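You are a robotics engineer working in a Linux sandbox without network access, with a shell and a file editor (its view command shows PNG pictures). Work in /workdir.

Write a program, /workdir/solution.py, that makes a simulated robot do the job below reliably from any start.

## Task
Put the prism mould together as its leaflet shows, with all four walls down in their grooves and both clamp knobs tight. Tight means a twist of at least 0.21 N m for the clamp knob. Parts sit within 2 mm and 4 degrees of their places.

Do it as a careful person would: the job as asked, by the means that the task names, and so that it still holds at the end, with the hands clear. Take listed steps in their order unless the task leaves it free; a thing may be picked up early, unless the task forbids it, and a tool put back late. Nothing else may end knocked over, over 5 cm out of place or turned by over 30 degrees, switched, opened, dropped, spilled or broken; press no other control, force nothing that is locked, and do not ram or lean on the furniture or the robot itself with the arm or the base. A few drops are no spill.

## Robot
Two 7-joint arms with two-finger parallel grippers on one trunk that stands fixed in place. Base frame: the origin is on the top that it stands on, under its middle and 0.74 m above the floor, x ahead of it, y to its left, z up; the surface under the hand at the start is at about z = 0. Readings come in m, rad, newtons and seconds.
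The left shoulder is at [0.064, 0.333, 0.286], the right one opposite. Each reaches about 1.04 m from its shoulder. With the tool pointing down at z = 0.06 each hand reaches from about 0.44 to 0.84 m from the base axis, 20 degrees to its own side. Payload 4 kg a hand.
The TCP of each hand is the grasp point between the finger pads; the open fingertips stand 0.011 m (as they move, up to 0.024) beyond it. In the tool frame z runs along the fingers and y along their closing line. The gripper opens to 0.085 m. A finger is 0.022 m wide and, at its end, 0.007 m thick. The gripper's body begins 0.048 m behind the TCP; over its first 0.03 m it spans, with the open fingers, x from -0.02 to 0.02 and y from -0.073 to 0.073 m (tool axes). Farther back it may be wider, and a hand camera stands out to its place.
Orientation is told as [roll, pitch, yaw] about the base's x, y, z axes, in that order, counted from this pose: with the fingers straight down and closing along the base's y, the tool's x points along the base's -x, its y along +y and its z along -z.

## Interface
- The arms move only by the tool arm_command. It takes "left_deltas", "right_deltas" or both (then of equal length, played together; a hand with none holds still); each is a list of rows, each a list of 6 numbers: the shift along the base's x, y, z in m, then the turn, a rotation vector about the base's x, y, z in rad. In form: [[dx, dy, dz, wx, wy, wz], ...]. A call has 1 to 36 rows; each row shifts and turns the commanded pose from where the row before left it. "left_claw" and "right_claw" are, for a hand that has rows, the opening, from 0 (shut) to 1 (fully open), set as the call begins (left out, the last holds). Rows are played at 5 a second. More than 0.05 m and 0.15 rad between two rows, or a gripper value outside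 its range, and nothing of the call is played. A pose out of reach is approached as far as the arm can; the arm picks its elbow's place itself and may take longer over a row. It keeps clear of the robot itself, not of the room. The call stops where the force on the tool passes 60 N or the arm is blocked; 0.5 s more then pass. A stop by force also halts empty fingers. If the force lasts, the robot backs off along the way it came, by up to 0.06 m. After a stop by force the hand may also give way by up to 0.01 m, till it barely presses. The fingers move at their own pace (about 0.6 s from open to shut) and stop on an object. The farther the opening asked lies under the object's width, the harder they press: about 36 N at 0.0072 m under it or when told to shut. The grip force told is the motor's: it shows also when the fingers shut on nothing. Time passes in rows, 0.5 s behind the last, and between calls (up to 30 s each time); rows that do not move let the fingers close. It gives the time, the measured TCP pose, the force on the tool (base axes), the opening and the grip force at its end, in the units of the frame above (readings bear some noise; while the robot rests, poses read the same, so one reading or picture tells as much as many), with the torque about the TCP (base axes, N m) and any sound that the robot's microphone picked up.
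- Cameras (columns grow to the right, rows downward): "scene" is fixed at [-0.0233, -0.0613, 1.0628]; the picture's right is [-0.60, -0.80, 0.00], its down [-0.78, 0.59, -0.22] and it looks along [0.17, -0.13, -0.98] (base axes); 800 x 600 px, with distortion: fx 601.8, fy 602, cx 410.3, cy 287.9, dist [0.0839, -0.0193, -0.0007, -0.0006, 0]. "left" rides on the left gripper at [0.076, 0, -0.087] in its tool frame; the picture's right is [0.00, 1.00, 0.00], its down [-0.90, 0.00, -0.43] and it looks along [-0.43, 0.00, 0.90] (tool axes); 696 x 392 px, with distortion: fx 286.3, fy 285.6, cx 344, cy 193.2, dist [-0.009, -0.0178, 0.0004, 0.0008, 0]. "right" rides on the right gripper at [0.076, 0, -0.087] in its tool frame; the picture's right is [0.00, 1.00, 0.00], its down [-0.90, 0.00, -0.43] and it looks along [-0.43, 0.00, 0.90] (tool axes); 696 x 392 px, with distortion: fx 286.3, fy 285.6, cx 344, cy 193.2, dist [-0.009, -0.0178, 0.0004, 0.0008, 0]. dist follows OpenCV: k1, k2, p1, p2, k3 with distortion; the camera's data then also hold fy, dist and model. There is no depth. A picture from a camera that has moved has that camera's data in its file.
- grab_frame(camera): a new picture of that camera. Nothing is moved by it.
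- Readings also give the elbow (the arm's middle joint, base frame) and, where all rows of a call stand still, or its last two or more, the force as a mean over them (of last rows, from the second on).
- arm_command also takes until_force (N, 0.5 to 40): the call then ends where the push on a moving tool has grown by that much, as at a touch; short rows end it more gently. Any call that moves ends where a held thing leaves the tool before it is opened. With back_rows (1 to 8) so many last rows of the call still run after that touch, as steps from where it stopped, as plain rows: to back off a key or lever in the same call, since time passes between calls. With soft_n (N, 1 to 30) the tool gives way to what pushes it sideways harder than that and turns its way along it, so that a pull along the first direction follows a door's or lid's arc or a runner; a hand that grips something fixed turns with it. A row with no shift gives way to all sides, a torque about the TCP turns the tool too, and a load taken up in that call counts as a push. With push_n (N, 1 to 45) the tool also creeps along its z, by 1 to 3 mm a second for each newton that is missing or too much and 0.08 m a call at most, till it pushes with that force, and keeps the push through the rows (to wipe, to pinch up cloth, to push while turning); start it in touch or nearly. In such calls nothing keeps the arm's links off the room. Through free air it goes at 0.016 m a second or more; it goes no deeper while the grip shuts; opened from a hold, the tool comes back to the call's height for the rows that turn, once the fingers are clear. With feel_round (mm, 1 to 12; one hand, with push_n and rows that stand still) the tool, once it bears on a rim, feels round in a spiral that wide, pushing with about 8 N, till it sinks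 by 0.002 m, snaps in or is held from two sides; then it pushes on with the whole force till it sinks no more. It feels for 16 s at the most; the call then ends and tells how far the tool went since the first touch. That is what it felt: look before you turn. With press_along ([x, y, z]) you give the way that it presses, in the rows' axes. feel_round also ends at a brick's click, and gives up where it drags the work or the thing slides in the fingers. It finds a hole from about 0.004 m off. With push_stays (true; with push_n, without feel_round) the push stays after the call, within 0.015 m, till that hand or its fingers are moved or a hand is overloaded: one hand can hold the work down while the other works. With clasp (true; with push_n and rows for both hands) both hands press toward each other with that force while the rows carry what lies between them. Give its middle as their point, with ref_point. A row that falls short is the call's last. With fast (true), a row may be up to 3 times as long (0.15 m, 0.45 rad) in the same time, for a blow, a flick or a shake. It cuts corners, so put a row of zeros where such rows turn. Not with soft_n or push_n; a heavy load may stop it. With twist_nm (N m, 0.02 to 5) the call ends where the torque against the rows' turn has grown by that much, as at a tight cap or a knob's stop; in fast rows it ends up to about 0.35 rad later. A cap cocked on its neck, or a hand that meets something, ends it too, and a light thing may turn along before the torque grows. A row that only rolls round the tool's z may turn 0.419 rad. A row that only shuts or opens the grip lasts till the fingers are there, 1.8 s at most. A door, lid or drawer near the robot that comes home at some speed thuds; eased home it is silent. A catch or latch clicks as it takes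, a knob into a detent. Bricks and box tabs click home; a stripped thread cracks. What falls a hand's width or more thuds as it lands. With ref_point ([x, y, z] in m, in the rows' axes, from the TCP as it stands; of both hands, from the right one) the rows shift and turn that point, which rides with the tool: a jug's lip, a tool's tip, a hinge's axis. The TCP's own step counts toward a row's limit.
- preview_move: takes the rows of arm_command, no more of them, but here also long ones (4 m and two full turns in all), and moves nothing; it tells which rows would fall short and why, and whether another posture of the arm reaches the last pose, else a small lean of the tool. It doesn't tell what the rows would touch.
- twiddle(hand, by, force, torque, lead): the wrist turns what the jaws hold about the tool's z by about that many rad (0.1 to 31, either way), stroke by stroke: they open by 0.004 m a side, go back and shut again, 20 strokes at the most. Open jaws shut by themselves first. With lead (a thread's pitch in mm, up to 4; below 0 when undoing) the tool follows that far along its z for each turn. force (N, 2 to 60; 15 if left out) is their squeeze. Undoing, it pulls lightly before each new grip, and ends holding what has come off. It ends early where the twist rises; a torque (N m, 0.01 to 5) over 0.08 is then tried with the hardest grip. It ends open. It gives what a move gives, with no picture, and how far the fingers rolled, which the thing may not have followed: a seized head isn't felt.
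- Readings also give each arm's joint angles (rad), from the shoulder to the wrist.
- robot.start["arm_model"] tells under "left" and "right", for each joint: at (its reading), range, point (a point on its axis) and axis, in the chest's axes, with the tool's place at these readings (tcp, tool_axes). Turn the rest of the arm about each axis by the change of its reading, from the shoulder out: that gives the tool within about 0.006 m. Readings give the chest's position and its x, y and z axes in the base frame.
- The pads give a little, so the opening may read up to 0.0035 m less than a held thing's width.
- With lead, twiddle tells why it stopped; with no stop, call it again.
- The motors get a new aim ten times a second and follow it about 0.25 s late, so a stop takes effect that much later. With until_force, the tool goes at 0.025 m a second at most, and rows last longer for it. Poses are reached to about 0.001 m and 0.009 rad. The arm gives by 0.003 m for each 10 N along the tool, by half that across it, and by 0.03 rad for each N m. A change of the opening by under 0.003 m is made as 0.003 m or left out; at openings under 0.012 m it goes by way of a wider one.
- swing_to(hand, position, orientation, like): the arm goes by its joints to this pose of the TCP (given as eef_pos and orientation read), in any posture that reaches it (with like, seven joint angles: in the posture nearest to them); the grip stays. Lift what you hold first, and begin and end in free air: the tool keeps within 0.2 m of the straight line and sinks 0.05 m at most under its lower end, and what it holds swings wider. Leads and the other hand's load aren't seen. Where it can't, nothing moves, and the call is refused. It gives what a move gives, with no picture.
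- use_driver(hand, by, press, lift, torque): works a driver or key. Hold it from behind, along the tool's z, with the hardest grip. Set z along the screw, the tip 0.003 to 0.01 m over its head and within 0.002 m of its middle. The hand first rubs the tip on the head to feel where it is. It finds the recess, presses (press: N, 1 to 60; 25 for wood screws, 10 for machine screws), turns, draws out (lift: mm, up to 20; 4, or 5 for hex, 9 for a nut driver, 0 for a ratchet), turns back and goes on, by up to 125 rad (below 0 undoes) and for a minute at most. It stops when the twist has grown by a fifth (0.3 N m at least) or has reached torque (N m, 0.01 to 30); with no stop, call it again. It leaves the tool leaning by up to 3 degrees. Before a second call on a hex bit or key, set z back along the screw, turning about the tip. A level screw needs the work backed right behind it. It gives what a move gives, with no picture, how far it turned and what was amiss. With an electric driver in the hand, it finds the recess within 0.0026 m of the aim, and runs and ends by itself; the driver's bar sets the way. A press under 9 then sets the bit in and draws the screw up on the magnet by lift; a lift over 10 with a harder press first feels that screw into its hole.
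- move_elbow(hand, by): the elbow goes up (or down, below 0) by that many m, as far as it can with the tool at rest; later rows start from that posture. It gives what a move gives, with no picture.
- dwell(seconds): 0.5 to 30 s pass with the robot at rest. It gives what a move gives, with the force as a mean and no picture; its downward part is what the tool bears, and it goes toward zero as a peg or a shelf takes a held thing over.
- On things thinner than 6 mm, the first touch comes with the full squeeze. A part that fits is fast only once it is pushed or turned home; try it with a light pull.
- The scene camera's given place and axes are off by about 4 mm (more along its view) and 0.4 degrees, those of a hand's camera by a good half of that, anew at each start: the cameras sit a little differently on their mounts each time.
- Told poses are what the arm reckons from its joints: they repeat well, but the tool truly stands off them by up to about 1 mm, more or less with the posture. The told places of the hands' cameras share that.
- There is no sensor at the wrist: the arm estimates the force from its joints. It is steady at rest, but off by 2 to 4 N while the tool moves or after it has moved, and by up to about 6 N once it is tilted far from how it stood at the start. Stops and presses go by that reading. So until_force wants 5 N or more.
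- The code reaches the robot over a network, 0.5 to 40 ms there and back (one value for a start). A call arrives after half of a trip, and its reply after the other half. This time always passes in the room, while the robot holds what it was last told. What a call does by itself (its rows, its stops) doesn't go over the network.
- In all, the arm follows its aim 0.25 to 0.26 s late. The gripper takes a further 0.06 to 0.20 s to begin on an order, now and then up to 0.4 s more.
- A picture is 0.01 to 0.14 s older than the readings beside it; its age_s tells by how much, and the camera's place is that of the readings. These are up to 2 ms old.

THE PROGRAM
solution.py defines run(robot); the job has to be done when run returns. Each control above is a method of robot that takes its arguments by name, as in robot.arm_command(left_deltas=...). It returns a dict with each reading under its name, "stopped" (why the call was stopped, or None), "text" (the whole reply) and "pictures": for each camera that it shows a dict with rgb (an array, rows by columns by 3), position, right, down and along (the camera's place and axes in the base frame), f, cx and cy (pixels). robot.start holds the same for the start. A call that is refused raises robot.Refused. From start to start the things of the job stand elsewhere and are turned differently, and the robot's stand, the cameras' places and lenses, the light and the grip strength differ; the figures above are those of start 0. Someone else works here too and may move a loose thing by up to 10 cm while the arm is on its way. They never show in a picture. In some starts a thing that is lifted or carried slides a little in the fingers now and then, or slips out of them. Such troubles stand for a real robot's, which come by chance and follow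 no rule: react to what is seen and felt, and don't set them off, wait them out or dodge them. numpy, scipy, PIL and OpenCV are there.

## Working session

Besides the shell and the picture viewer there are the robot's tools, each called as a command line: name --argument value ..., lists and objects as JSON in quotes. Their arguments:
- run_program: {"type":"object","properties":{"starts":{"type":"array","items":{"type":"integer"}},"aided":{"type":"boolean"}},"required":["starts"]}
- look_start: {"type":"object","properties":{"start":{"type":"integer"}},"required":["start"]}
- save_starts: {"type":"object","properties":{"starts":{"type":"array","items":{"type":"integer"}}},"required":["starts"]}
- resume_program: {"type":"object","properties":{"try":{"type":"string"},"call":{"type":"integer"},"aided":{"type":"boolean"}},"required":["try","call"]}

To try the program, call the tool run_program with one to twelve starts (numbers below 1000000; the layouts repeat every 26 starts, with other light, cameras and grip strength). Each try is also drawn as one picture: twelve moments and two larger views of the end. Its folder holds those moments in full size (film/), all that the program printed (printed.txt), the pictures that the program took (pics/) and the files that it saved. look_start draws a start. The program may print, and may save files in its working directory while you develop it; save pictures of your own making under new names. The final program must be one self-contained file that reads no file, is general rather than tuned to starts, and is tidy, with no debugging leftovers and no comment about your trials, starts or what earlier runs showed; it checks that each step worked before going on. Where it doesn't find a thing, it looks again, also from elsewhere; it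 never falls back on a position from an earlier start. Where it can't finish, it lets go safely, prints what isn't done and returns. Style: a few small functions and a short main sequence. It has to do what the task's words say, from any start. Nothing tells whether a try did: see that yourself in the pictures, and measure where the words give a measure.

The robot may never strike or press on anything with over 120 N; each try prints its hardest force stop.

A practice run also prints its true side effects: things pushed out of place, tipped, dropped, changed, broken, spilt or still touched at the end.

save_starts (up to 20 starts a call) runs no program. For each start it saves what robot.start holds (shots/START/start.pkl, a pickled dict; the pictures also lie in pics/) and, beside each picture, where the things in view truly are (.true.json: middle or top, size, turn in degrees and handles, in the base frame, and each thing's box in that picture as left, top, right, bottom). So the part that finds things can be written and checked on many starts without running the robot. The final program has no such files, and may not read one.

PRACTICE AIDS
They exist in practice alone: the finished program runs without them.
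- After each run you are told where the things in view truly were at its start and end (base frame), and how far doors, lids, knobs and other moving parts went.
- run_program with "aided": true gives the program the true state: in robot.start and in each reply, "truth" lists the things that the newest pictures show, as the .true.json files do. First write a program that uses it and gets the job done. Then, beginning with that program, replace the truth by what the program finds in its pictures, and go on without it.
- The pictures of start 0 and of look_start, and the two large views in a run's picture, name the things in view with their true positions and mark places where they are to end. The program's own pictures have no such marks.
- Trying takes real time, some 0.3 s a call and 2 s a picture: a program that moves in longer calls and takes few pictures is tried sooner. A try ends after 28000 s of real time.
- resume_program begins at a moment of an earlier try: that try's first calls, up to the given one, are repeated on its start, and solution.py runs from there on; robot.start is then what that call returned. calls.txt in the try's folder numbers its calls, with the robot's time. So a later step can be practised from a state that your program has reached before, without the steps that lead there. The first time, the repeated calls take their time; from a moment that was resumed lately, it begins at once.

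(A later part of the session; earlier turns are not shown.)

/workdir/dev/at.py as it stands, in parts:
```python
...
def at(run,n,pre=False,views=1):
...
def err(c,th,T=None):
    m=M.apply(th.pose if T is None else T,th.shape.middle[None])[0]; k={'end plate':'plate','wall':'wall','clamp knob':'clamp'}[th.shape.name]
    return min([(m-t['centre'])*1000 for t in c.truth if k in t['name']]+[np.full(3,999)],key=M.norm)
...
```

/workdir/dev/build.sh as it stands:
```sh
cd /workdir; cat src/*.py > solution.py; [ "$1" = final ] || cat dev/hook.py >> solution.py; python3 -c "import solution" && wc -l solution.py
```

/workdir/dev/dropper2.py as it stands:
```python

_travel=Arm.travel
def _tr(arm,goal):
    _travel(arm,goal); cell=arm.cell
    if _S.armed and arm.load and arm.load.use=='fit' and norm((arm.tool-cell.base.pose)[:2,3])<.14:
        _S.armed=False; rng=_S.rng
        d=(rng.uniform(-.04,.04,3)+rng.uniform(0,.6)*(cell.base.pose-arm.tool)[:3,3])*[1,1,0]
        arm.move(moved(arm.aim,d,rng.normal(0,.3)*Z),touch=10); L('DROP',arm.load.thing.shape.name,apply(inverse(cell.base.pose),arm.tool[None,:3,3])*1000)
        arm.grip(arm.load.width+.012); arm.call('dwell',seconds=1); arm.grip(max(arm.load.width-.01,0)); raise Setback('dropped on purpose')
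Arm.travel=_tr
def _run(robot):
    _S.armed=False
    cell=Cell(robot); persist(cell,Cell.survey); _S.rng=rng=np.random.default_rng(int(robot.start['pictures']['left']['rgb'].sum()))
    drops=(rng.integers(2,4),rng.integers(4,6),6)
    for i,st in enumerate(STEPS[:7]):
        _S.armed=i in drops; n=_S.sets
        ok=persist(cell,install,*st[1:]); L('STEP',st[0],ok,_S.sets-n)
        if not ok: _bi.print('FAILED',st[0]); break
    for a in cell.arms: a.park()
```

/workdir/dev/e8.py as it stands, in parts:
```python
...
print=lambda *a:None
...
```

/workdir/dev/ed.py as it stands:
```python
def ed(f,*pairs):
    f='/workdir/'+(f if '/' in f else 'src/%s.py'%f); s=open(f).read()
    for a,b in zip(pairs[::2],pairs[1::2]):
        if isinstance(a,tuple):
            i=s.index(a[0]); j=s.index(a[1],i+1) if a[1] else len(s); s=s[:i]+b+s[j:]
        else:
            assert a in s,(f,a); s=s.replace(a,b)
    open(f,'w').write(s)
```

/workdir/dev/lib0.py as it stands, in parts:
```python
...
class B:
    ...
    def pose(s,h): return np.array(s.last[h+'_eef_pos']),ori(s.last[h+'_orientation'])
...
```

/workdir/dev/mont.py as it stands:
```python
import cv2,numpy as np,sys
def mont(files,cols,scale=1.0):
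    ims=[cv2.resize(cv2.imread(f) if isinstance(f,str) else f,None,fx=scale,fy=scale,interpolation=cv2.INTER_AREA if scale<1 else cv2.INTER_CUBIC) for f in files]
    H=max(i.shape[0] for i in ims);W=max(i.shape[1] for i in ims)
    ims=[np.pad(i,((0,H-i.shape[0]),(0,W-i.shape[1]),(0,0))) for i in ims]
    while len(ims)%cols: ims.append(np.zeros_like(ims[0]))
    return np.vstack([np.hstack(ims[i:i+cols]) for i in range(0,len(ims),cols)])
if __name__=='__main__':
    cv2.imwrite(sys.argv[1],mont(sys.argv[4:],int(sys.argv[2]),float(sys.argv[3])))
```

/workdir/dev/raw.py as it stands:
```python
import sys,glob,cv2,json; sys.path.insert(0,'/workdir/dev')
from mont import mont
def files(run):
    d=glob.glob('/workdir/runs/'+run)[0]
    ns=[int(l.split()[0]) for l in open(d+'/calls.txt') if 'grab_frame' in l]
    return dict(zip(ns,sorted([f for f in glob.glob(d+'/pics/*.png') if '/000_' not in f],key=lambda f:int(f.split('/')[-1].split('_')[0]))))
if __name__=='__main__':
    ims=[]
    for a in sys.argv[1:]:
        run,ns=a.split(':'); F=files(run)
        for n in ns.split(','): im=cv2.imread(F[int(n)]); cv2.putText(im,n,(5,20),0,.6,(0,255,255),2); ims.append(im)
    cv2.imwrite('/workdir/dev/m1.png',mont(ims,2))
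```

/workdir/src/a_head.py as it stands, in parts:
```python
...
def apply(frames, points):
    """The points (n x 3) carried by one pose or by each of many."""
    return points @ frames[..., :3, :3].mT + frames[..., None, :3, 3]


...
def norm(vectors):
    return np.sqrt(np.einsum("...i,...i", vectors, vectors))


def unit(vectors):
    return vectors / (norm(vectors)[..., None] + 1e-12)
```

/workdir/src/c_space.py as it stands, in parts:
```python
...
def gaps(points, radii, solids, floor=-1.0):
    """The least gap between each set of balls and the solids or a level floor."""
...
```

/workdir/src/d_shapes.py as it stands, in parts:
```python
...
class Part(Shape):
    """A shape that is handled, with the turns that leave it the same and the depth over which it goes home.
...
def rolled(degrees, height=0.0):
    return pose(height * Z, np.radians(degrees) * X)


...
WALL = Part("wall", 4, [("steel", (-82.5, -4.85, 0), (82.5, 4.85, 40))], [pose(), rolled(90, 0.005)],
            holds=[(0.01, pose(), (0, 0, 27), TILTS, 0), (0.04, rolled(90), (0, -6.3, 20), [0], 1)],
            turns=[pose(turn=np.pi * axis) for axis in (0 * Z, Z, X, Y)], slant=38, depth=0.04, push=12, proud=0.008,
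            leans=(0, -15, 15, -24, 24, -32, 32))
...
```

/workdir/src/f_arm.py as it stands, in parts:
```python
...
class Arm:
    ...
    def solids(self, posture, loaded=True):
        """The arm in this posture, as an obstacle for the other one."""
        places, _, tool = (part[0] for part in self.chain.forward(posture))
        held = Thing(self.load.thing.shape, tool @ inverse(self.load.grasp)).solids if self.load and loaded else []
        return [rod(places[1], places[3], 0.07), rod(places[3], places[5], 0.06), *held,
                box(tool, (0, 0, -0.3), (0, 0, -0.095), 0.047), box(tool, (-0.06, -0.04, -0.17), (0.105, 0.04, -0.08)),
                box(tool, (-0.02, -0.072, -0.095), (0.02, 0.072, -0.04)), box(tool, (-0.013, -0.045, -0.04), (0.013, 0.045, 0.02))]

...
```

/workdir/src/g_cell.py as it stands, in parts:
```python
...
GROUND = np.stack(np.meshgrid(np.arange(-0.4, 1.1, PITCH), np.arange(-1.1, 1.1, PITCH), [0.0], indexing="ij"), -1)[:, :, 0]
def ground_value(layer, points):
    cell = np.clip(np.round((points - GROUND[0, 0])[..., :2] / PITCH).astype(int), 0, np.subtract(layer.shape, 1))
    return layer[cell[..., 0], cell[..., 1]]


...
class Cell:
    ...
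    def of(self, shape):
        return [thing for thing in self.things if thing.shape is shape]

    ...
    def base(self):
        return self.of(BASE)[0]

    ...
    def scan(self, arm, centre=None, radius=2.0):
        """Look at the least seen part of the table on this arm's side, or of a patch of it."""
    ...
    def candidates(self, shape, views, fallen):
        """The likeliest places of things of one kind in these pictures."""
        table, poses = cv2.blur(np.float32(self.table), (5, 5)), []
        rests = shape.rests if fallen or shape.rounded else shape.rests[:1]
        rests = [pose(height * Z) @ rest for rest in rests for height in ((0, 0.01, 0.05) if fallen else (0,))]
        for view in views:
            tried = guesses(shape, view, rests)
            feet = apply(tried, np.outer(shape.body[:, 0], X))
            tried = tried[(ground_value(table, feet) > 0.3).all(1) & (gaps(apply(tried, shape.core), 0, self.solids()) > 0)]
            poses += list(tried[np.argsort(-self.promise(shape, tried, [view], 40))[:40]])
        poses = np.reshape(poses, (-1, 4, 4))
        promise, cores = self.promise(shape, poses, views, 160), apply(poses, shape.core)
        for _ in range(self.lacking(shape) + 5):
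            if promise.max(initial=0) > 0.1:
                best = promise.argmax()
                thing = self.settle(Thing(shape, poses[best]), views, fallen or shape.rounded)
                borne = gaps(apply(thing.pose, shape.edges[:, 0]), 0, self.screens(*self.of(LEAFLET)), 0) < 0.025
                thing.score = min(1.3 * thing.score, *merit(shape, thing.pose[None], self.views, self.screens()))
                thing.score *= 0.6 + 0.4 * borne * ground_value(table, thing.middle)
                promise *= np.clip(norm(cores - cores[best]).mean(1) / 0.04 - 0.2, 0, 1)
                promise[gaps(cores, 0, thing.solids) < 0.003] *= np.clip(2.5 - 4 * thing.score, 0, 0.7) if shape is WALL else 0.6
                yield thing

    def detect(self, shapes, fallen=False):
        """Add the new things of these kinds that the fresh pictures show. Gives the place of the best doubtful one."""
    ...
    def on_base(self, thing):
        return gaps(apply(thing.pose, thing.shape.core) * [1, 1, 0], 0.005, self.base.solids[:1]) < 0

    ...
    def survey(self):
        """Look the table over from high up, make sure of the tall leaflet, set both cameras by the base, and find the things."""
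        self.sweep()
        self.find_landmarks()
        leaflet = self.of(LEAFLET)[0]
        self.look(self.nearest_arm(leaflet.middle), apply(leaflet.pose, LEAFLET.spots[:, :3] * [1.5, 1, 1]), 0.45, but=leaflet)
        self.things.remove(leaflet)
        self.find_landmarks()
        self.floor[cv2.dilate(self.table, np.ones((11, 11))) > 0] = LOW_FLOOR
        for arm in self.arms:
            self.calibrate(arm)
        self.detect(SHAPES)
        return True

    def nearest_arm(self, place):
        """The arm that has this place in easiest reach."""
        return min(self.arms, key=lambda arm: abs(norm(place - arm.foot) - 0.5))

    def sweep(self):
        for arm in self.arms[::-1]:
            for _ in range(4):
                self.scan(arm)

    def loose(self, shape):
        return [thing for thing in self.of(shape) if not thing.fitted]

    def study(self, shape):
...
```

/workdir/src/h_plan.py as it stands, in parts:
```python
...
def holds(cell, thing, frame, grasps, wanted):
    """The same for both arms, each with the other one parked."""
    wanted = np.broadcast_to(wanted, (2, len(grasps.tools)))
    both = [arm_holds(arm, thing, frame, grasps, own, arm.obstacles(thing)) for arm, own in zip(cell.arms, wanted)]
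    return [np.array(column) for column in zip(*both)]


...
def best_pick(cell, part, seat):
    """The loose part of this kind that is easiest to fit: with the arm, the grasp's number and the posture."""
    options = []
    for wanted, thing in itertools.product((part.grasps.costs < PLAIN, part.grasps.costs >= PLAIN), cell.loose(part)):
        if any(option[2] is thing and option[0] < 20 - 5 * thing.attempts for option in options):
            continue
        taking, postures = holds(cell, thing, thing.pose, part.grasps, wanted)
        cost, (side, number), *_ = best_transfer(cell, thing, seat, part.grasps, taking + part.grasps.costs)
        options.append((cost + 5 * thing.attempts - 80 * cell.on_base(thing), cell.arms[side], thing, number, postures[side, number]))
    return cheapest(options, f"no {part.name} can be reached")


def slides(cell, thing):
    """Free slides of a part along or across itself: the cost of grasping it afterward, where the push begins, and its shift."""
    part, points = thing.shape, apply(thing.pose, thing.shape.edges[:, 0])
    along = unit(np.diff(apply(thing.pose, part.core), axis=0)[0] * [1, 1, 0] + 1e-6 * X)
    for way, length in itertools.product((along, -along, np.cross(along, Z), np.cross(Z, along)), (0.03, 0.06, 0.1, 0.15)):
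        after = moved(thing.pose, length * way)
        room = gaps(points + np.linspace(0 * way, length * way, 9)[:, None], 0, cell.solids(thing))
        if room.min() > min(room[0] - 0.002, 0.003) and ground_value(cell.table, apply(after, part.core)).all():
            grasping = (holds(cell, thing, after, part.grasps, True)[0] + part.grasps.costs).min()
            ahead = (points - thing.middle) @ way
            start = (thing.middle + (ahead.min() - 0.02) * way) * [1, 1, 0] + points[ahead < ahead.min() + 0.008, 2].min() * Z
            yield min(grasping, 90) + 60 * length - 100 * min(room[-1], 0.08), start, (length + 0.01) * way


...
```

View /workdir/dev/m1.png

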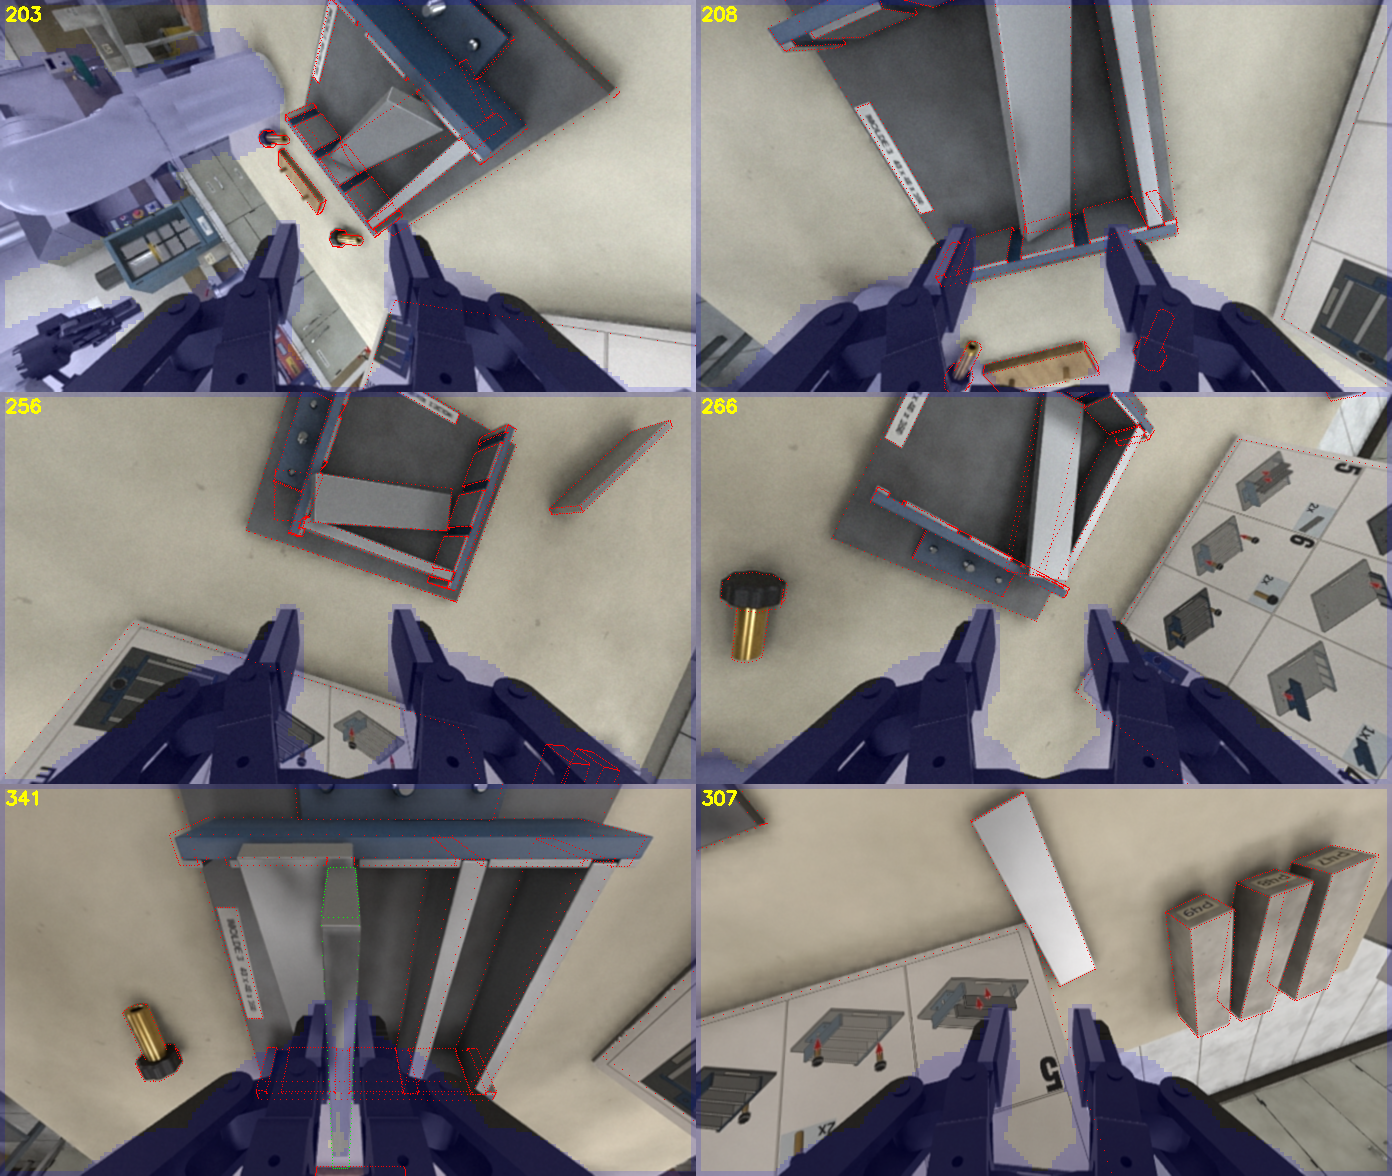

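```bash
cd /workdir/dev; export OMP_NUM_THREADS=1; cat > e.py <<'E'
from ed import ed
ed('d_shapes','''WALL = Part("wall", 4, [("steel", (-82.5, -4.85, 0), (82.5, 4.85, 40))], [pose(), rolled(90, 0.005)],
''','''WALL = Part("wall", 4, [("steel", (-82.5, -4.85, 0), (82.5, 4.85, 40))],
            [pose(), rolled(90, 0.005), rolled(180, 0.04), rolled(45, 0.0035),
             *(RAMP @ rolled(*way) for way in ((0, 0), (50, 0.004), (-50, 0.004), (90, 0.005)))],
''','''TILTS = (12, 0, -12, -25, 25, -38, 38, -50, 50)
''','''TILTS = (12, 0, -12, -25, 25, -38, 38, -50, 50)
RAMP = pose(0.02 * Z, 0.24 * Y)
''')
E
python3 e.py; cat > t55.py <<'E'
from at import *
import time
for a in sys.argv[1:]:
    run,n=a.split(':'); run='039_start'+run if '_' not in run else run; n=int(n)
    c=at(run,n,views=3); tr=[t for t in c.truth if 'wall' in t['name']]
    c.things=[t for t in c.things if t.fitted or t.shape is not M.WALL or (not c.on_base(t) and (M.norm(err(c,t))<5 or M.norm(t.middle-c.base.middle)>.2))]
    k=len(c.things); t0=time.time(); lk=c.detect([M.WALL],True); print(a,len(c.views),'%.1fs'%(time.time()-t0),lk)
    for t in c.things[k:]:
        co=M.holds(c,t,t.pose,M.WALL.grasps,True)[0]+M.WALL.grasps.costs
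        print('   %.2f'%t.score,t.middle*1000,t.pose[2,:3],'err',err(c,t),'grasp cost %.1f'%co.min(),np.isfinite(co).sum())
E
for s in 0 3 7 11 14 16; do echo -n "$s: "; grep -E "detect \['wall'\] 3" ../runs/039_start$s/log.txt | awk '{printf "%s ",$1}'; done; echo; python3 t55.py 0:203 16:266;  ./lg 039_start11 185 225 xxx | grep -E 'found|take|confirm' | cut -c1-130;  ./lg 039_start7 150 470 xxx | grep -E 'found|take|DROP|!!' | cut -c1-90
```

```text
0: 203 3: 201 317 381 481 499 523 573 7: 163 298 318 590 776 11: 200 301 14: 166 356 703 16: 266 364 556 664 729 
0:203 3 4.3s None
   0.82 [ 275.55 -168.25   40.68] [-0.2   0.78  0.59] err [-1.45  0.75 -0.32] grasp cost 6.4 236
16:266 3 4.0s None
   0.88 [360.79 166.84  35.83] [-0.26  0.97 -0.03] err [-0.21 -0.16 -0.17] grasp cost 6.8 16
190 376 found wall 0.66 [477.12 26.63 20.64] [-0.04 -0.09 1. ]
216 426 found wall 0.51 [1269.06 37.44 5. ] [0. 1. 0.]
224 439 found wall 0.50 [1269.1 32.63 5. ] [0. 1. 0.]
224 439 take right wall [719.29 -159.44 20. ] grasp 0 tilt 12 [0.28 0.99 -0. 1.16 0.1 0.79 2.76]
150 303 !! Trying again: dropped on purpose.
155 309 found wall 0.71 [317.37 -124.6 18.54] [0.06 1. 0.03]
163 325 found wall 0.50 [317.41 -125.36 15.66] [-0. 1. 0.03]
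163 325 take left wall [317.41 -125.36 15.66] grasp 314 tilt 2 [1.02 0.8 0. 1.63 -0.04 0.7
188 374 !! Trying again: the right hand met something on its way.
194 387 take right wall [374.7 90.19 20. ] grasp 1 tilt 12 [0.83 0.91 -0. 1.35 -0.16 1.04 
226 458 take right wall [198.14 114.21 20. ] grasp 0 tilt 12 [1.32 0.83 -0. 1.54 0.09 0.97
262 528 take left wall [148.12 -72.77 20. ] grasp 0 tilt 12 [1.33 0.76 0. 1.73 -0.04 0.86 
281 565 DROP wall [[-34.12 -34.41 172.8 ]]
284 568 !! Trying again: dropped on purpose.
289 574 found wall 0.71 [265.95 -118.27 30.37] [-0.13 0.03 0.99]
298 594 found wall 0.75 [522.76 158.67 5. ] [0. 1. 0.]
298 594 take right wall [516.67 159.02 54.57] grasp 1 tilt 15 [0.86 0.89 -0. 1.29 0.13 0.7
307 616 !! Trying again: the wall is not where it was.
422 854 take left wall [522.76 158.67 5. ] grasp 317 tilt 0 [0.37 0.77 0. 1.75 -0. 0.62 2.
463 944 !! Trying again: the right hand met something on its way.
```

```bash
cd /workdir/dev; export OMP_NUM_THREADS=1; cat > e.py <<'E'
from ed import ed
ed('g_cell','''        return [thing for thing in self.of(shape) if not thing.fitted]
''','''        """The parts of a kind that may be taken next: those that lie in the way on the base, else all that are not fitted."""
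        things = [thing for thing in self.of(shape) if not thing.fitted]
        return [thing for thing in things if self.on_base(thing)] or things
''','''        table, poses = cv2.blur(np.float32(self.table), (5, 5)), []
''','''        table, poses = cv2.blur(np.float32(self.table), (5, 5)) * (norm(GROUND) < 1.07), []
''','''                self.sweep()
            elif centre''','''                self.sweep()
                self.scan(self.nearest_arm(self.base.middle), self.base.middle, 0.12)
            elif centre''')
ed('h_plan',' - 80 * cell.on_base(thing)','',
'''        room = gaps(points + np.linspace(0 * way, length * way, 9)[:, None], 0, cell.solids(thing))
        if room.min() > min(room[0] - 0.002, 0.003) and ground_value(cell.table, apply(after, part.core)).all():
''','''        room, inner = (gaps(some + np.linspace(0 * way, length * way, 17)[:, None], 0, cell.solids(thing)) for some in (points, core))
        if room.min() > min(room[0] - 0.002, 0.003) and inner.min() > 0 and ground_value(cell.table, core + length * way).all():
''','''    part, points = thing.shape, apply(thing.pose, thing.shape.edges[:, 0])
    along = unit(np.diff(apply(thing.pose, part.core), axis=0)[0] * [1, 1, 0] + 1e-6 * X)
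''','''    part, points, core = thing.shape, apply(thing.pose, thing.shape.edges[:, 0]), apply(thing.pose, thing.shape.core)
    along = unit((core[1] - core[0]) * [1, 1, 0] + 1e-6 * X)
''')
E
python3 e.py; (python3 t55.py 3:201 3:317 3:381 3:481 3:499 7:163 > o0.txt &  python3 t55.py 7:298 7:590 11:200 11:301 14:166 14:356 > o1.txt; wait); cat o0.txt o1.txt;  ./lg 039_start3 280 560 xxx | grep -E 'found|take|DROP|!!|push' | cut -c1-80
```

```text
3:201 3 4.5s None
   0.89 [369.87 196.63  37.58] [-0.26  0.96  0.08] err [-0.13 -0.37 -0.42] grasp cost 5.2 16
3:317 3 4.1s None
   0.83 [370.16 196.69  37.22] [-0.26  0.96  0.09] err [ 0.16 -0.31 -0.78] grasp cost 5.2 16
3:381 3 0.1s None
3:481 3 0.2s None
3:499 3 0.1s None
7:163 3 5.4s None
   0.83 [ 317.72 -123.69   35.42] [-0.25  0.97 -0.01] err [ 0.72 -0.69 -0.58] grasp cost 4.9 23
7:298 3 0.1s None
7:590 3 3.9s None
   0.78 [ 273.32 -108.55   51.44] [-0.27 -0.02  0.96] err [ 0.32 -0.55  0.44] grasp cost 1.1 626
11:200 3 3.7s None
   0.80 [489.5    6.91  51.69] [-0.27 -0.01  0.96] err [ 0.5  -1.09  0.69] grasp cost 0.8 603
11:301 3 3.1s None
   0.82 [441.36  -7.74  54.25] [-0.    1.   -0.02] err [ 0.36 -0.74 -0.75] grasp cost 8.2 79
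14:166 3 4.4s None
   0.80 [363.3  -16.45  49.06] [-0.25 -0.05  0.97] err [-0.7  -0.45 -0.94] grasp cost 0.8 628
14:356 3 4.3s None
   0.85 [363.15 -16.53  49.39] [-0.25 -0.06  0.97] err [-0.85 -0.53 -0.61] grasp cost 0.8 628
280 561 found wall 0.51 [366.82 198.44 55.89] [-0. 1. -0.03]
291 587 found wall 0.56 [367.29 198.54 52.56] [-0.03 1. -0.02]
291 587 take right wall [367.29 198.54 52.56] grasp 314 tilt 2 [1.09 0.9 -0. 1.2
303 631 !! Trying again: the fingers did not shut on the wall.
308 639 found wall 0.55 [387.88 203.84 55.39] [-0.01 1. -0.02]
321 667 found wall 0.61 [372.19 191.57 15.4 ] [-0. 1. -0.03]
330 686 found wall 0.55 [372.05 192.28 15.82] [-0.01 1. -0.05]
330 686 take left wall [372.05 192.28 15.82] grasp 314 tilt 3 [0.48 0.57 0. 2.22
359 749 !! Trying again: the right hand met something on its way.
365 762 take left wall [499.66 129.93 69.27] grasp 1 tilt 17 [0.56 0.56 0. 1.97 
373 780 !! Trying again: the wall is not where it was.
373 780 found wall 0.77 [524.97 125.04 5. ] [0. 1. 0.]
381 794 found wall 0.84 [525.08 124.91 5. ] [-0. 1. -0.]
381 794 take left wall [329.19 467.33 20. ] grasp 0 tilt 12 [-0.27 0.57 0. 2.25 
418 873 take left wall [263.04 360.01 20. ] grasp 0 tilt 12 [-0.36 0.51 0. 2.47 
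454 944 push left wall [525.08 124.91 5. ] by [-127.95 -96.07 -0. ] z [0.08 0.1 
464 980 !! Trying again: no wall can be reached.
471 993 found wall 0.84 [410.99 36. 5. ] [0. 1. -0.]
481 1013 found wall 0.87 [411.2 36.28 5. ] [0. 1. -0.]
481 1013 push right wall [411.2 36.28 5. ] by [-55.83 -42.23 -0. ] z [0.11 0.03 
486 1033 !! Trying again: the wall is not where it was.
490 1037 found wall 0.83 [411.3 36.01 5. ] [0. 1. -0.]
499 1055 found wall 0.88 [411.15 36.16 5. ] [0. 1. -0.]
499 1055 push left wall [411.15 36.16 5. ] by [-55.7 -42.4 -0. ] z [0.06 -0.16 -
511 1095 !! Trying again: no wall can be reached.
515 1099 found wall 0.81 [362.64 -0.78 5. ] [-0. 1. -0.]
523 1115 found wall 0.88 [362.7 -1.03 5. ] [-0. 1. 0.]
523 1115 take left wall [362.7 -1.03 5. ] grasp 316 tilt 0 [0.87 0.73 0. 1.85 -0
557 1183 DROP wall [[44.98 -82.13 172.4 ]]
560 1188 !! Trying again: dropped on purpose.
```

```bash
cd /workdir/dev; export OMP_NUM_THREADS=1; cat > e.py <<'E'
from ed import ed
ed('d_shapes','''rolled(180, 0.04), rolled(45, 0.0035),
             *(RAMP @ rolled(*way) for way in ((0, 0), (50, 0.004), (-50, 0.004), (90, 0.005)))],
''','''rolled(180, 0.04), rolled(50, 0.004)],
''','''RAMP = pose(0.02 * Z, 0.24 * Y)
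''','')
ed('g_cell','''        rests = [pose(height * Z) @ rest for rest in rests for height in ((0, 0.01, 0.05) if fallen else (0,))]
''','''        rests = [bed @ rest for rest in rests for bed in (BEDS if fallen else BEDS[:1])]
''','''SURE = 0.45
''','''# A fallen part lies on the table, on the base, on top of the mould, or with one end up on something.
BEDS = pose(), pose(0.01 * Z), pose(0.05 * Z), pose(0.028 * Z, 0.24 * Y), pose(0.028 * Z, -0.24 * Y)
SURE = 0.45
''')
E
python3 e.py; (python3 t55.py 0:203 16:266 3:201 3:317 7:163 > o0.txt &  python3 t55.py 7:590 11:200 11:301 14:166 14:356 > o1.txt; wait); cat o0.txt o1.txt | paste - - | sed 's/  */ /g'; sh build.sh; cat dropper2.py >> ../solution.py
```

```text
0:203 3 3.4s None	 0.76 [ 275.87 -168.09 42.93] [-0.22 0.77 0.61] err [-1.13 0.91 1.93] grasp cost 5.3 272
16:266 3 3.0s None	 0.89 [360.78 166.84 35.8 ] [0.26 0.97 0.03] err [-0.22 -0.16 -0.2 ] grasp cost 6.8 16
3:201 3 3.6s None	 0.90 [369.91 196.66 37.56] [ 0.26 0.96 -0.08] err [-0.09 -0.34 -0.44] grasp cost 5.2 16
3:317 3 3.3s None	 0.84 [370.16 196.7 37.2 ] [ 0.26 0.96 -0.09] err [ 0.16 -0.3 -0.8 ] grasp cost 5.2 16
7:163 3 4.2s None	 0.83 [ 317.72 -123.67 35.39] [0.25 0.97 0.01] err [ 0.72 -0.67 -0.61] grasp cost 4.9 23
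7:590 3 3.5s None	 0.79 [ 273.32 -108.55 51.42] [0.27 0.02 0.96] err [ 0.32 -0.55 0.42] grasp cost 1.1 626
11:200 3 3.2s None	 0.80 [489.48 6.91 51.66] [0.27 0.01 0.96] err [ 0.48 -1.09 0.66] grasp cost 0.8 603
11:301 3 2.8s None	 0.82 [441.36 -7.74 54.25] [-0. 1. -0.02] err [ 0.36 -0.74 -0.75] grasp cost 8.2 79
14:166 3 3.5s None	 0.82 [363.31 -16.44 49.05] [-0.25 0.05 -0.97] err [-0.69 -0.44 -0.95] grasp cost 0.8 628
14:356 3 3.7s None	 0.86 [363.15 -16.53 49.37] [-0.25 0.06 -0.97] err [-0.85 -0.53 -0.63] grasp cost 0.8 628
1789 solution.py
```

run_program --starts '[0,2,7,9,11,16,21,24]' --aided true

```text
start 0: the program ran to its end; ended at 1362 s after 607 calls; force stops 0; side effects: none; picture: runs/040_start0/film.png
truly, at the start (base frame, m): grooved end plate middle [0.248, -0.346, 0.02], turned 94.0 degrees; grooved end plate middle [0.14, -0.672, 0.02], turned -80.0 degrees; mould wall middle [0.228, -0.011, 0.02], turned 1.0 degrees; mould wall middle [0.37, 0.069, 0.02], turned 112.0 degrees; mould wall middle [0.236, 0.12, 0.02], turned -86.0 degrees; mould wall middle [0.148, 0.122, 0.02], turned 92.0 degrees; clamp knob middle [0.32, -0.427, 0.012], turned -8.0 degrees; prism mould base middle [0.255, -0.17, 0.014], turned -90.0 degrees; prism mould leaflet middle [0.567, -0.251, 0.133], turned -99.0 degrees; knob peg block middle [0.18, -0.459, 0.013], turned -85.0 degrees; mortar prism middle [0.6, 0.246, 0.02], turned -85.0 degrees
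truly, at the end (base frame, m): grooved end plate middle [0.255, -0.27, 0.03], turned -90.0 degrees; grooved end plate middle [0.255, -0.07, 0.03], turned 90.0 degrees; mould wall middle [0.228, -0.011, 0.02], turned 1.0 degrees; mould wall middle [0.33, -0.17, 0.03], turned 90.0 degrees; mould wall middle [0.281, -0.169, 0.03], turned 90.0 degrees; mould wall middle [0.256, -0.191, 0.038], turned 90.0 degrees; clamp knob middle [0.32, -0.427, 0.012], turned -8.0 degrees; clamp knob middle [0.101, -0.416, 0.012], turned 117.0 degrees
FAILED wall 3

start 2: the program ran to its end; ended at 1210 s after 540 calls; force stops 0; side effects: none; picture: runs/040_start2/film.png
truly, at the start (base frame, m): grooved end plate middle [0.262, -0.353, 0.02], turned -77.0 degrees; grooved end plate middle [0.176, -0.572, 0.02], turned -167.0 degrees; mould wall middle [0.295, 0.229, 0.02], turned -86.0 degrees; mould wall middle [0.353, 0.041, 0.02], turned -173.0 degrees; mould wall middle [0.425, 0.187, 0.02], turned -180.0 degrees; mould wall middle [0.461, 0.064, 0.02], turned -93.0 degrees; clamp knob middle [0.402, -0.56, 0.012], turned 34.0 degrees; clamp knob middle [0.454, -0.313, 0.012], turned 23.0 degrees; prism mould leaflet middle [0.591, -0.16, 0.133], turned -89.0 degrees; knob peg block middle [0.312, -0.519, 0.013], turned -114.0 degrees; mortar prism middle [0.65, 0.296, 0.02], turned -85.0 degrees; mortar prism middle [0.65, 0.358, 0.02], turned -92.0 degrees; prism mould base middle [0.305, -0.12, 0.014], turned -90.0 degrees
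truly, at the end (base frame, m): grooved end plate middle [0.306, -0.22, 0.03], turned -90.0 degrees; grooved end plate middle [0.306, -0.02, 0.03], turned 90.0 degrees; mould wall middle [0.231, -0.119, 0.03], turned 90.0 degrees; mould wall middle [0.281, -0.12, 0.03], turned -90.0 degrees; mould wall middle [0.381, -0.119, 0.03], turned 90.0 degrees; mould wall middle [0.33, -0.119, 0.03], turned -90.0 degrees; clamp knob middle [0.305, -0.015, 0.047], turned 103.0 degrees; clamp knob middle [0.317, 0.057, 0.012], turned 120.0 degrees; knob peg block middle [0.312, -0.519, 0.013], turned -114.0 degrees

start 7: the program ran to its end; ended at 2433 s after 896 calls; force stops 0; side effects: none; picture: runs/040_start7/film.png
truly, at the start (base frame, m): grooved end plate middle [0.44, -0.447, 0.02], turned 10.0 degrees; grooved end plate middle [0.254, -0.36, 0.02], turned -9.0 degrees; mould wall middle [0.149, -0.073, 0.02], turned -68.0 degrees; mould wall middle [0.375, 0.09, 0.02], turned 6.0 degrees; mould wall middle [0.41, 0.178, 0.02], turned -178.0 degrees; mould wall middle [0.199, 0.114, 0.02], turned -85.0 degrees; clamp knob middle [0.309, -0.595, 0.012], turned -108.0 degrees; clamp knob middle [0.146, -0.316, 0.012], turned -138.0 degrees; prism mould base middle [0.305, -0.12, 0.014], turned -90.0 degrees; prism mould leaflet middle [0.608, -0.076, 0.133], turned -95.0 degrees; knob peg block middle [0.24, -0.545, 0.013], turned -76.0 degrees
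truly, at the end (base frame, m): grooved end plate middle [0.305, -0.02, 0.03], turned 90.0 degrees; grooved end plate middle [0.305, -0.22, 0.03], turned -89.0 degrees; mould wall middle [0.38, -0.12, 0.03], turned -90.0 degrees; mould wall middle [0.33, -0.119, 0.03], turned -90.0 degrees; mould wall middle [0.28, -0.121, 0.03], turned 90.0 degrees; mould wall middle [0.23, -0.121, 0.03], turned -90.0 degrees; clamp knob middle [0.305, -0.015, 0.047], turned 97.0 degrees; clamp knob middle [0.344, -0.056, 0.041], turned 92.0 degrees; knob peg block middle [0.24, -0.545, 0.013], turned -76.0 degrees

start 9: the program ran to its end; ended at 1055 s after 519 calls; force stops 0; side effects: none; picture: runs/040_start9/film.png
truly, at the start (base frame, m): grooved end plate middle [0.335, -0.457, 0.02], turned 74.0 degrees; grooved end plate middle [0.295, -0.745, 0.02], turned -124.0 degrees; mould wall middle [0.305, 0.016, 0.02], turned -77.0 degrees; mould wall middle [0.077, -0.117, 0.02], turned 90.0 degrees; mould wall middle [0.196, 0.081, 0.02], turned -59.0 degrees; mould wall middle [0.4, 0.041, 0.02], turned -78.0 degrees; clamp knob middle [0.179, -0.598, 0.012], turned -127.0 degrees; clamp knob middle [0.429, -0.373, 0.012], turned -77.0 degrees; prism mould leaflet middle [0.598, -0.191, 0.133], turned -90.0 degrees; knob peg block middle [0.305, -0.61, 0.013], turned -90.0 degrees; prism mould base middle [0.305, -0.22, 0.014], turned -90.0 degrees; mortar prism middle [0.65, 0.196, 0.02], turned -85.0 degrees; mortar prism middle [0.65, 0.258, 0.02], turned -92.0 degrees
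truly, at the end (base frame, m): grooved end plate middle [0.305, -0.12, 0.03], turned 89.0 degrees; grooved end plate middle [0.306, -0.32, 0.03], turned -90.0 degrees; mould wall middle [0.38, -0.22, 0.03], turned -90.0 degrees; mould wall middle [0.077, -0.117, 0.02], turned 90.0 degrees; mould wall middle [0.306, -0.255, 0.041], turned 90.0 degrees; mould wall middle [0.331, -0.22, 0.03], turned -90.0 degrees; clamp knob middle [0.179, -0.598, 0.012], turned -127.0 degrees; clamp knob middle [0.429, -0.373, 0.012], turned -77.0 degrees; knob peg block middle [0.305, -0.61, 0.013], turned -90.0 degrees
FAILED wall 3

start 11: the program ran to its end; ended at 2451 s after 943 calls; force stops 0; side effects: none; picture: runs/040_start11/film.png
truly, at the start (base frame, m): grooved end plate middle [0.261, 0.21, 0.02], turned 48.0 degrees; grooved end plate middle [0.159, -0.149, 0.02], turned 179.0 degrees; mould wall middle [0.635, 0.218, 0.02], turned 178.0 degrees; mould wall middle [0.754, 0.072, 0.02], turned 158.0 degrees; mould wall middle [0.71, -0.032, 0.02], turned -167.0 degrees; mould wall middle [0.718, -0.159, 0.02], turned -2.0 degrees; clamp knob middle [0.411, 0.175, 0.012], turned 72.0 degrees; clamp knob middle [0.0, -0.086, 0.012], turned -122.0 degrees; prism mould base middle [0.48, -0.005, 0.014], turned 180.0 degrees; prism mould leaflet middle [0.573, -0.324, 0.133], turned 174.0 degrees
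truly, at the end (base frame, m): grooved end plate middle [0.58, -0.005, 0.03], turned 0.0 degrees; grooved end plate middle [0.38, -0.005, 0.03], turned -179.0 degrees; mould wall middle [0.48, -0.08, 0.03], turned -180.0 degrees; mould wall middle [0.48, 0.07, 0.03], turned 0.0 degrees; mould wall middle [0.48, -0.03, 0.03], turned -180.0 degrees; mould wall middle [0.481, 0.02, 0.03], turned -180.0 degrees; clamp knob middle [0.54, -0.014, 0.042], turned -101.0 degrees; clamp knob middle [0.585, -0.005, 0.047], turned -87.0 degrees

start 16: the program ran to its end; ended at 1215 s after 510 calls; force stops 0; side effects: none; picture: runs/040_start16/film.png
truly, at the start (base frame, m): grooved end plate middle [0.229, 0.008, 0.02], turned -149.0 degrees; grooved end plate middle [0.177, -0.064, 0.02], turned -129.0 degrees; mould wall middle [0.443, 0.339, 0.02], turned -30.0 degrees; mould wall middle [0.213, 0.409, 0.02], turned 61.0 degrees; mould wall middle [0.443, 0.472, 0.02], turned -76.0 degrees; mould wall middle [0.609, 0.308, 0.02], turned -73.0 degrees; clamp knob middle [0.044, -0.145, 0.012], turned 77.0 degrees; clamp knob middle [0.113, 0.135, 0.012], turned 166.0 degrees; prism mould leaflet middle [0.576, -0.041, 0.133], turned -141.0 degrees; prism mould base middle [0.343, 0.194, 0.014], turned -135.0 degrees; knob peg block middle [0.136, -0.173, 0.013], turned -138.0 degrees
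truly, at the end (base frame, m): grooved end plate middle [0.414, 0.264, 0.03], turned 44.0 degrees; grooved end plate middle [0.273, 0.123, 0.03], turned -135.0 degrees; mould wall middle [0.396, 0.141, 0.03], turned -135.0 degrees; mould wall middle [0.326, 0.212, 0.03], turned 45.0 degrees; mould wall middle [0.29, 0.247, 0.03], turned -135.0 degrees; mould wall middle [0.36, 0.176, 0.03], turned 45.0 degrees; clamp knob middle [0.044, -0.145, 0.012], turned 77.0 degrees; clamp knob middle [0.417, 0.268, 0.047], turned -176.0 degrees

start 21: the program ran to its end; ended at 1254 s after 537 calls; force stops 0; side effects: none; picture: runs/040_start21/film.png
truly, at the start (base frame, m): grooved end plate middle [0.212, -0.444, 0.02], turned 66.0 degrees; grooved end plate middle [0.488, -0.499, 0.02], turned -96.0 degrees; mould wall middle [0.165, -0.164, 0.02], turned -78.0 degrees; mould wall middle [0.277, 0.136, 0.02], turned -61.0 degrees; mould wall middle [0.222, -0.01, 0.02], turned -163.0 degrees; mould wall middle [0.405, 0.055, 0.02], turned -134.0 degrees; clamp knob middle [0.18, -0.534, 0.012], turned 79.0 degrees; clamp knob middle [0.454, -0.321, 0.012], turned -9.0 degrees; prism mould leaflet middle [0.629, -0.132, 0.133], turned -96.0 degrees; knob peg block middle [0.305, -0.61, 0.013], turned -90.0 degrees; prism mould base middle [0.305, -0.22, 0.014], turned -90.0 degrees; mortar prism middle [0.65, 0.196, 0.02], turned -85.0 degrees
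truly, at the end (base frame, m): grooved end plate middle [0.305, -0.32, 0.03], turned -90.0 degrees; grooved end plate middle [0.305, -0.12, 0.03], turned 90.0 degrees; mould wall middle [0.331, -0.221, 0.03], turned -90.0 degrees; mould wall middle [0.281, -0.221, 0.03], turned -90.0 degrees; mould wall middle [0.231, -0.22, 0.03], turned -90.0 degrees; mould wall middle [0.381, -0.221, 0.03], turned -90.0 degrees; clamp knob middle [0.305, -0.115, 0.047], turned 180.0 degrees; clamp knob middle [0.454, -0.321, 0.012], turned -9.0 degrees; knob peg block middle [0.305, -0.61, 0.013], turned -90.0 degrees

start 24: the program ran to its end; ended at 2750 s after 945 calls; force stops 0; side effects: none; picture: runs/040_start24/film.png
truly, at the start (base frame, m): grooved end plate middle [0.29, -0.438, 0.02], turned 89.0 degrees; grooved end plate middle [0.352, -0.555, 0.02], turned -117.0 degrees; mould wall middle [0.409, 0.073, 0.02], turned 27.0 degrees; mould wall middle [0.217, -0.002, 0.02], turned 135.0 degrees; mould wall middle [0.073, 0.08, 0.02], turned 94.0 degrees; mould wall middle [0.035, -0.15, 0.02], turned -91.0 degrees; clamp knob middle [0.315, -0.737, 0.012], turned -105.0 degrees; clamp knob middle [0.189, -0.522, 0.012], turned -147.0 degrees; prism mould leaflet middle [0.503, -0.234, 0.133], turned -87.0 degrees; prism mould base middle [0.255, -0.27, 0.014], turned -90.0 degrees; mortar prism middle [0.6, 0.146, 0.02], turned -85.0 degrees; mortar prism middle [0.6, 0.208, 0.02], turned -92.0 degrees; mortar prism middle [0.6, 0.27, 0.02], turned -87.0 degrees
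truly, at the end (base frame, m): grooved end plate middle [0.255, -0.17, 0.03], turned 90.0 degrees; grooved end plate middle [0.255, -0.37, 0.03], turned -90.0 degrees; mould wall middle [0.33, -0.27, 0.03], turned 90.0 degrees; mould wall middle [0.28, -0.27, 0.03], turned -90.0 degrees; mould wall middle [0.265, -0.262, 0.048], turned 80.0 degrees; mould wall middle [0.23, -0.27, 0.03], turned -90.0 degrees; clamp knob middle [0.315, -0.737, 0.012], turned -105.0 degrees; clamp knob middle [0.189, -0.522, 0.012], turned -147.0 degrees; prism mould base middle [0.255, -0.27, 0.014], turned -90.0 degrees; knob peg block middle [0.221, -0.707, 0.013], turned -96.0 degrees
FAILED wall 4
^^^^^^^^^^^^^^^^^^^^^^^^^^^^^^^^^^^^^^^^^^^^^^^^^^^
  File "solution.py", line 1793, in _tr
    _travel(arm,goal); cell=arm.cell
    ~~~~~~~^^^^^^^^^^
  File "solution.py", line 831, in travel
    raise Setback(f"no free way for the {self.name} arm")
<run_path>.Setback: no free way for the left arm
```

```bash
cd /workdir/dev; sh build.sh final; ./sb 040
```

```text
1722 solution.py
== 040_start0
75 right hand met something on its way. |116 end plate is not where it was. |210 dropped on purpose. |236 wall lies otherwise than was thought. |248 left hand met something on its way. |260 wall lies otherwise than was thought. |337 dropped on purpose. |364 left hand met something on its way. |371 wall lies otherwise than was thought. x2 |377 wall can be neither grasped nor pushed. |411 left hand met something on its way. x4 |449 right hand met something on its way. |462 left hand met something on its way. x5 |516 right hand met something on its way. x2 |539 left hand met something on its way. x2 |561 right hand met something on its way. |574 left hand met something on its way.
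== 040_start11
77 end plate is not where it was. |204 dropped on purpose. x2 |311 left hand met something on its way. x3 |372 wall did not go in. |391 wall is not where it was. |409 left hand met something on its way. |424 wall lies otherwise than was thought. |437 left hand met something on its way. |570 dropped on purpose.
== 040_start16
185 dropped on purpose. x2 |385 right arm was stopped: stopped in row 3 (right ha
== 040_start2
182 dropped on purpose. x3 |461 right arm was stopped: stopped in row 5 (right ha
== 040_start21
177 dropped on purpose.
== 040_start24
153 dropped on purpose. x2 |370 wall lies otherwise than was thought. |383 fingers did not shut on wall. |538 no wall can be reached. |628 wall can be neither grasped nor pushed. x2 |815 wall is not where it was. |831 wall can be neither grasped nor pushed. x2 |874 wall is not where it was. |906 no free way for left arm.
== 040_start7
147 dropped on purpose.
== 040_start9
180 dropped on purpose. |207 left hand met something on its way. |287 dropped on purpose. |309 left hand met something on its way. x2 |330 wall lies otherwise than was thought. |340 left hand met something on its way. x3 |367 wall lies otherwise than was thought. |375 left hand met something on its way.
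```

```bash
cd /workdir/dev; export OMP_NUM_THREADS=1; ./lg 040_start9 284 345 xxx | grep -vE 'detect|inspect' | cut -c1-125; ./lg 040_start0 337 415 xxx | grep -vE 'detect|inspect' | cut -c1-125; ls ../runs/040_start9/pics | wc -l
```

```text
284 579 DROP wall [[1.69 17.45 172.8 ]]
287 583 !! Trying again: dropped on purpose.
292 588 found wall 0.82 [290.67 -231.26 35.39] [0.25 0.97 0. ]
301 606 found wall 0.89 [290.94 -231.05 35.94] [0.26 0.97 0.01]
301 606 take left wall [290.94 -231.05 35.94] grasp 52 tilt 66 [1.36 1.29 -0.61 1.44 1.78 1.64 1.83]
307 620 confirm 0.69 wall at [291. -231. 36.2] yaw -91.8 tilt 89.0 | err [-0. -0. -0.8] yaw 88.0 tilt 90
309 625 touch [0.32 12.28 14.32 1.64 -0.91 1.29] [0.3 3.5 3.4]
309 625 !! Trying again: the left hand met something on its way.
311 630 take left wall [291. -231.02 36.16] grasp 52 tilt 66 [1.36 1.29 -0.61 1.45 1.78 1.64 1.83]
316 635 confirm 0.72 wall at [293.6 -232.4 36.1] yaw -90.7 tilt 88.4 | err [-0.4 2.6 -0.9] yaw 89.0 tilt 90
318 640 touch [0.57 10.73 13.66 0.43 2.6 2.76] [1.3 4.5 1.7]
318 640 !! Trying again: the left hand met something on its way.
320 645 take left wall [293.55 -232.42 36.07] grasp 52 tilt 65 [1.36 1.29 -0.61 1.42 1.77 1.64 1.85]
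325 651 confirm 0.74 wall at [295.4 -239.1 37.6] yaw -90.7 tilt 88.6 | err [-0.6 -0.1 -0.4] yaw 90.0 tilt 90
330 659 confirm 0.64 wall at [297.8 -238.3 38.6] yaw -87.6 tilt 88.3 | err [-4.2 5.7 0.6] yaw 92.0 tilt 90
330 659 !! Trying again: the wall lies otherwise than was thought.
332 665 take left wall [297.8 -238.26 38.63] grasp 45 tilt 65 [1.35 1.3 -0.61 1.42 1.74 1.65 -1.33]
338 682 confirm 0.58 wall at [299.7 -234.4 39. ] yaw 94.5 tilt 85.4 | err [-3.3 9.6 0. ] yaw 93.0 tilt 89
340 687 touch [0.24 5.05 7.2 0.2 -2.37 0.86] [0.3 4.9 2.7]
340 687 !! Trying again: the left hand met something on its way.
343 698 take left wall [299.68 -234.38 39.03] grasp 101 tilt 66 [1.3 1.26 -0.62 1.58 1.9 1.59 -1.42]
337 683 !! Trying again: dropped on purpose.
345 700 found wall 0.77 [244.13 -177.82 34.84] [0.24 0.97 0.01]
354 723 found wall 0.85 [244.99 -176.95 35.93] [0.26 0.97 0.02]
354 723 take left wall [244.99 -176.95 35.93] grasp 92 tilt 63 [1.45 1.3 -0.61 1.31 1.48 1.76 1.86]
360 746 confirm 0.75 wall at [245.2 -177.8 36.8] yaw -88.5 tilt 88.7 | err [-0.8 -0.8 0.8] yaw 92.0 tilt 90
364 754 touch [-1.82 -0.58 5.6 -1.49 3.47 -3.9 ] [-1.5 3.6 3.4]
364 754 !! Trying again: the left hand met something on its way.
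366 760 take left wall [245.16 -177.77 36.79] grasp 61 tilt 66 [1.44 1.27 -0.62 1.55 1.64 1.71 -1.45]
371 774 confirm 0.71 wall at [248.8 -184.6 38.7] yaw 93.3 tilt 80.6 | err [-4.2 -0.6 1.7] yaw 93.0 tilt 89
371 774 !! Trying again: the wall lies otherwise than was thought.
371 774 take left wall [248.84 -184.6 38.74] grasp 94 tilt 66 [1.47 1.35 -0.6 1.21 1.49 1.81 1.89]
377 791 confirm 0.63 wall at [251.7 -185.4 35.4] yaw -87.1 tilt 77.9 | err [-1.3 -1.4 -1.6] yaw 93.0 tilt 89
377 791 !! Trying again: the wall lies otherwise than was thought.
377 791 !! Trying again: the wall can be neither grasped nor pushed.
392 831 found wall 0.81 [252.55 -184.4 36.39] [0.26 0.96 0.04]
402 856 found wall 0.83 [252.74 -185.53 36.95] [0.26 0.97 0.04]
402 856 take left wall [252.74 -185.53 36.95] grasp 61 tilt 65 [1.42 1.26 -0.62 1.52 1.65 1.69 -1.43]
407 870 confirm 0.74 wall at [252.8 -184.3 36.7] yaw 92.8 tilt 88.6 | err [-0.2 -0.3 -0.3] yaw 93.0 tilt 89
411 877 touch [-2.22 -0.22 7.07 -5.49 -1.55 -3.84] [-2.1 4.1 3.2]
411 877 !! Trying again: the left hand met something on its way.
413 882 take left wall [252.76 -184.34 36.74] grasp 52 tilt 66 [1.42 1.27 -0.61 1.52 1.65 1.71 1.7 ]
162
```

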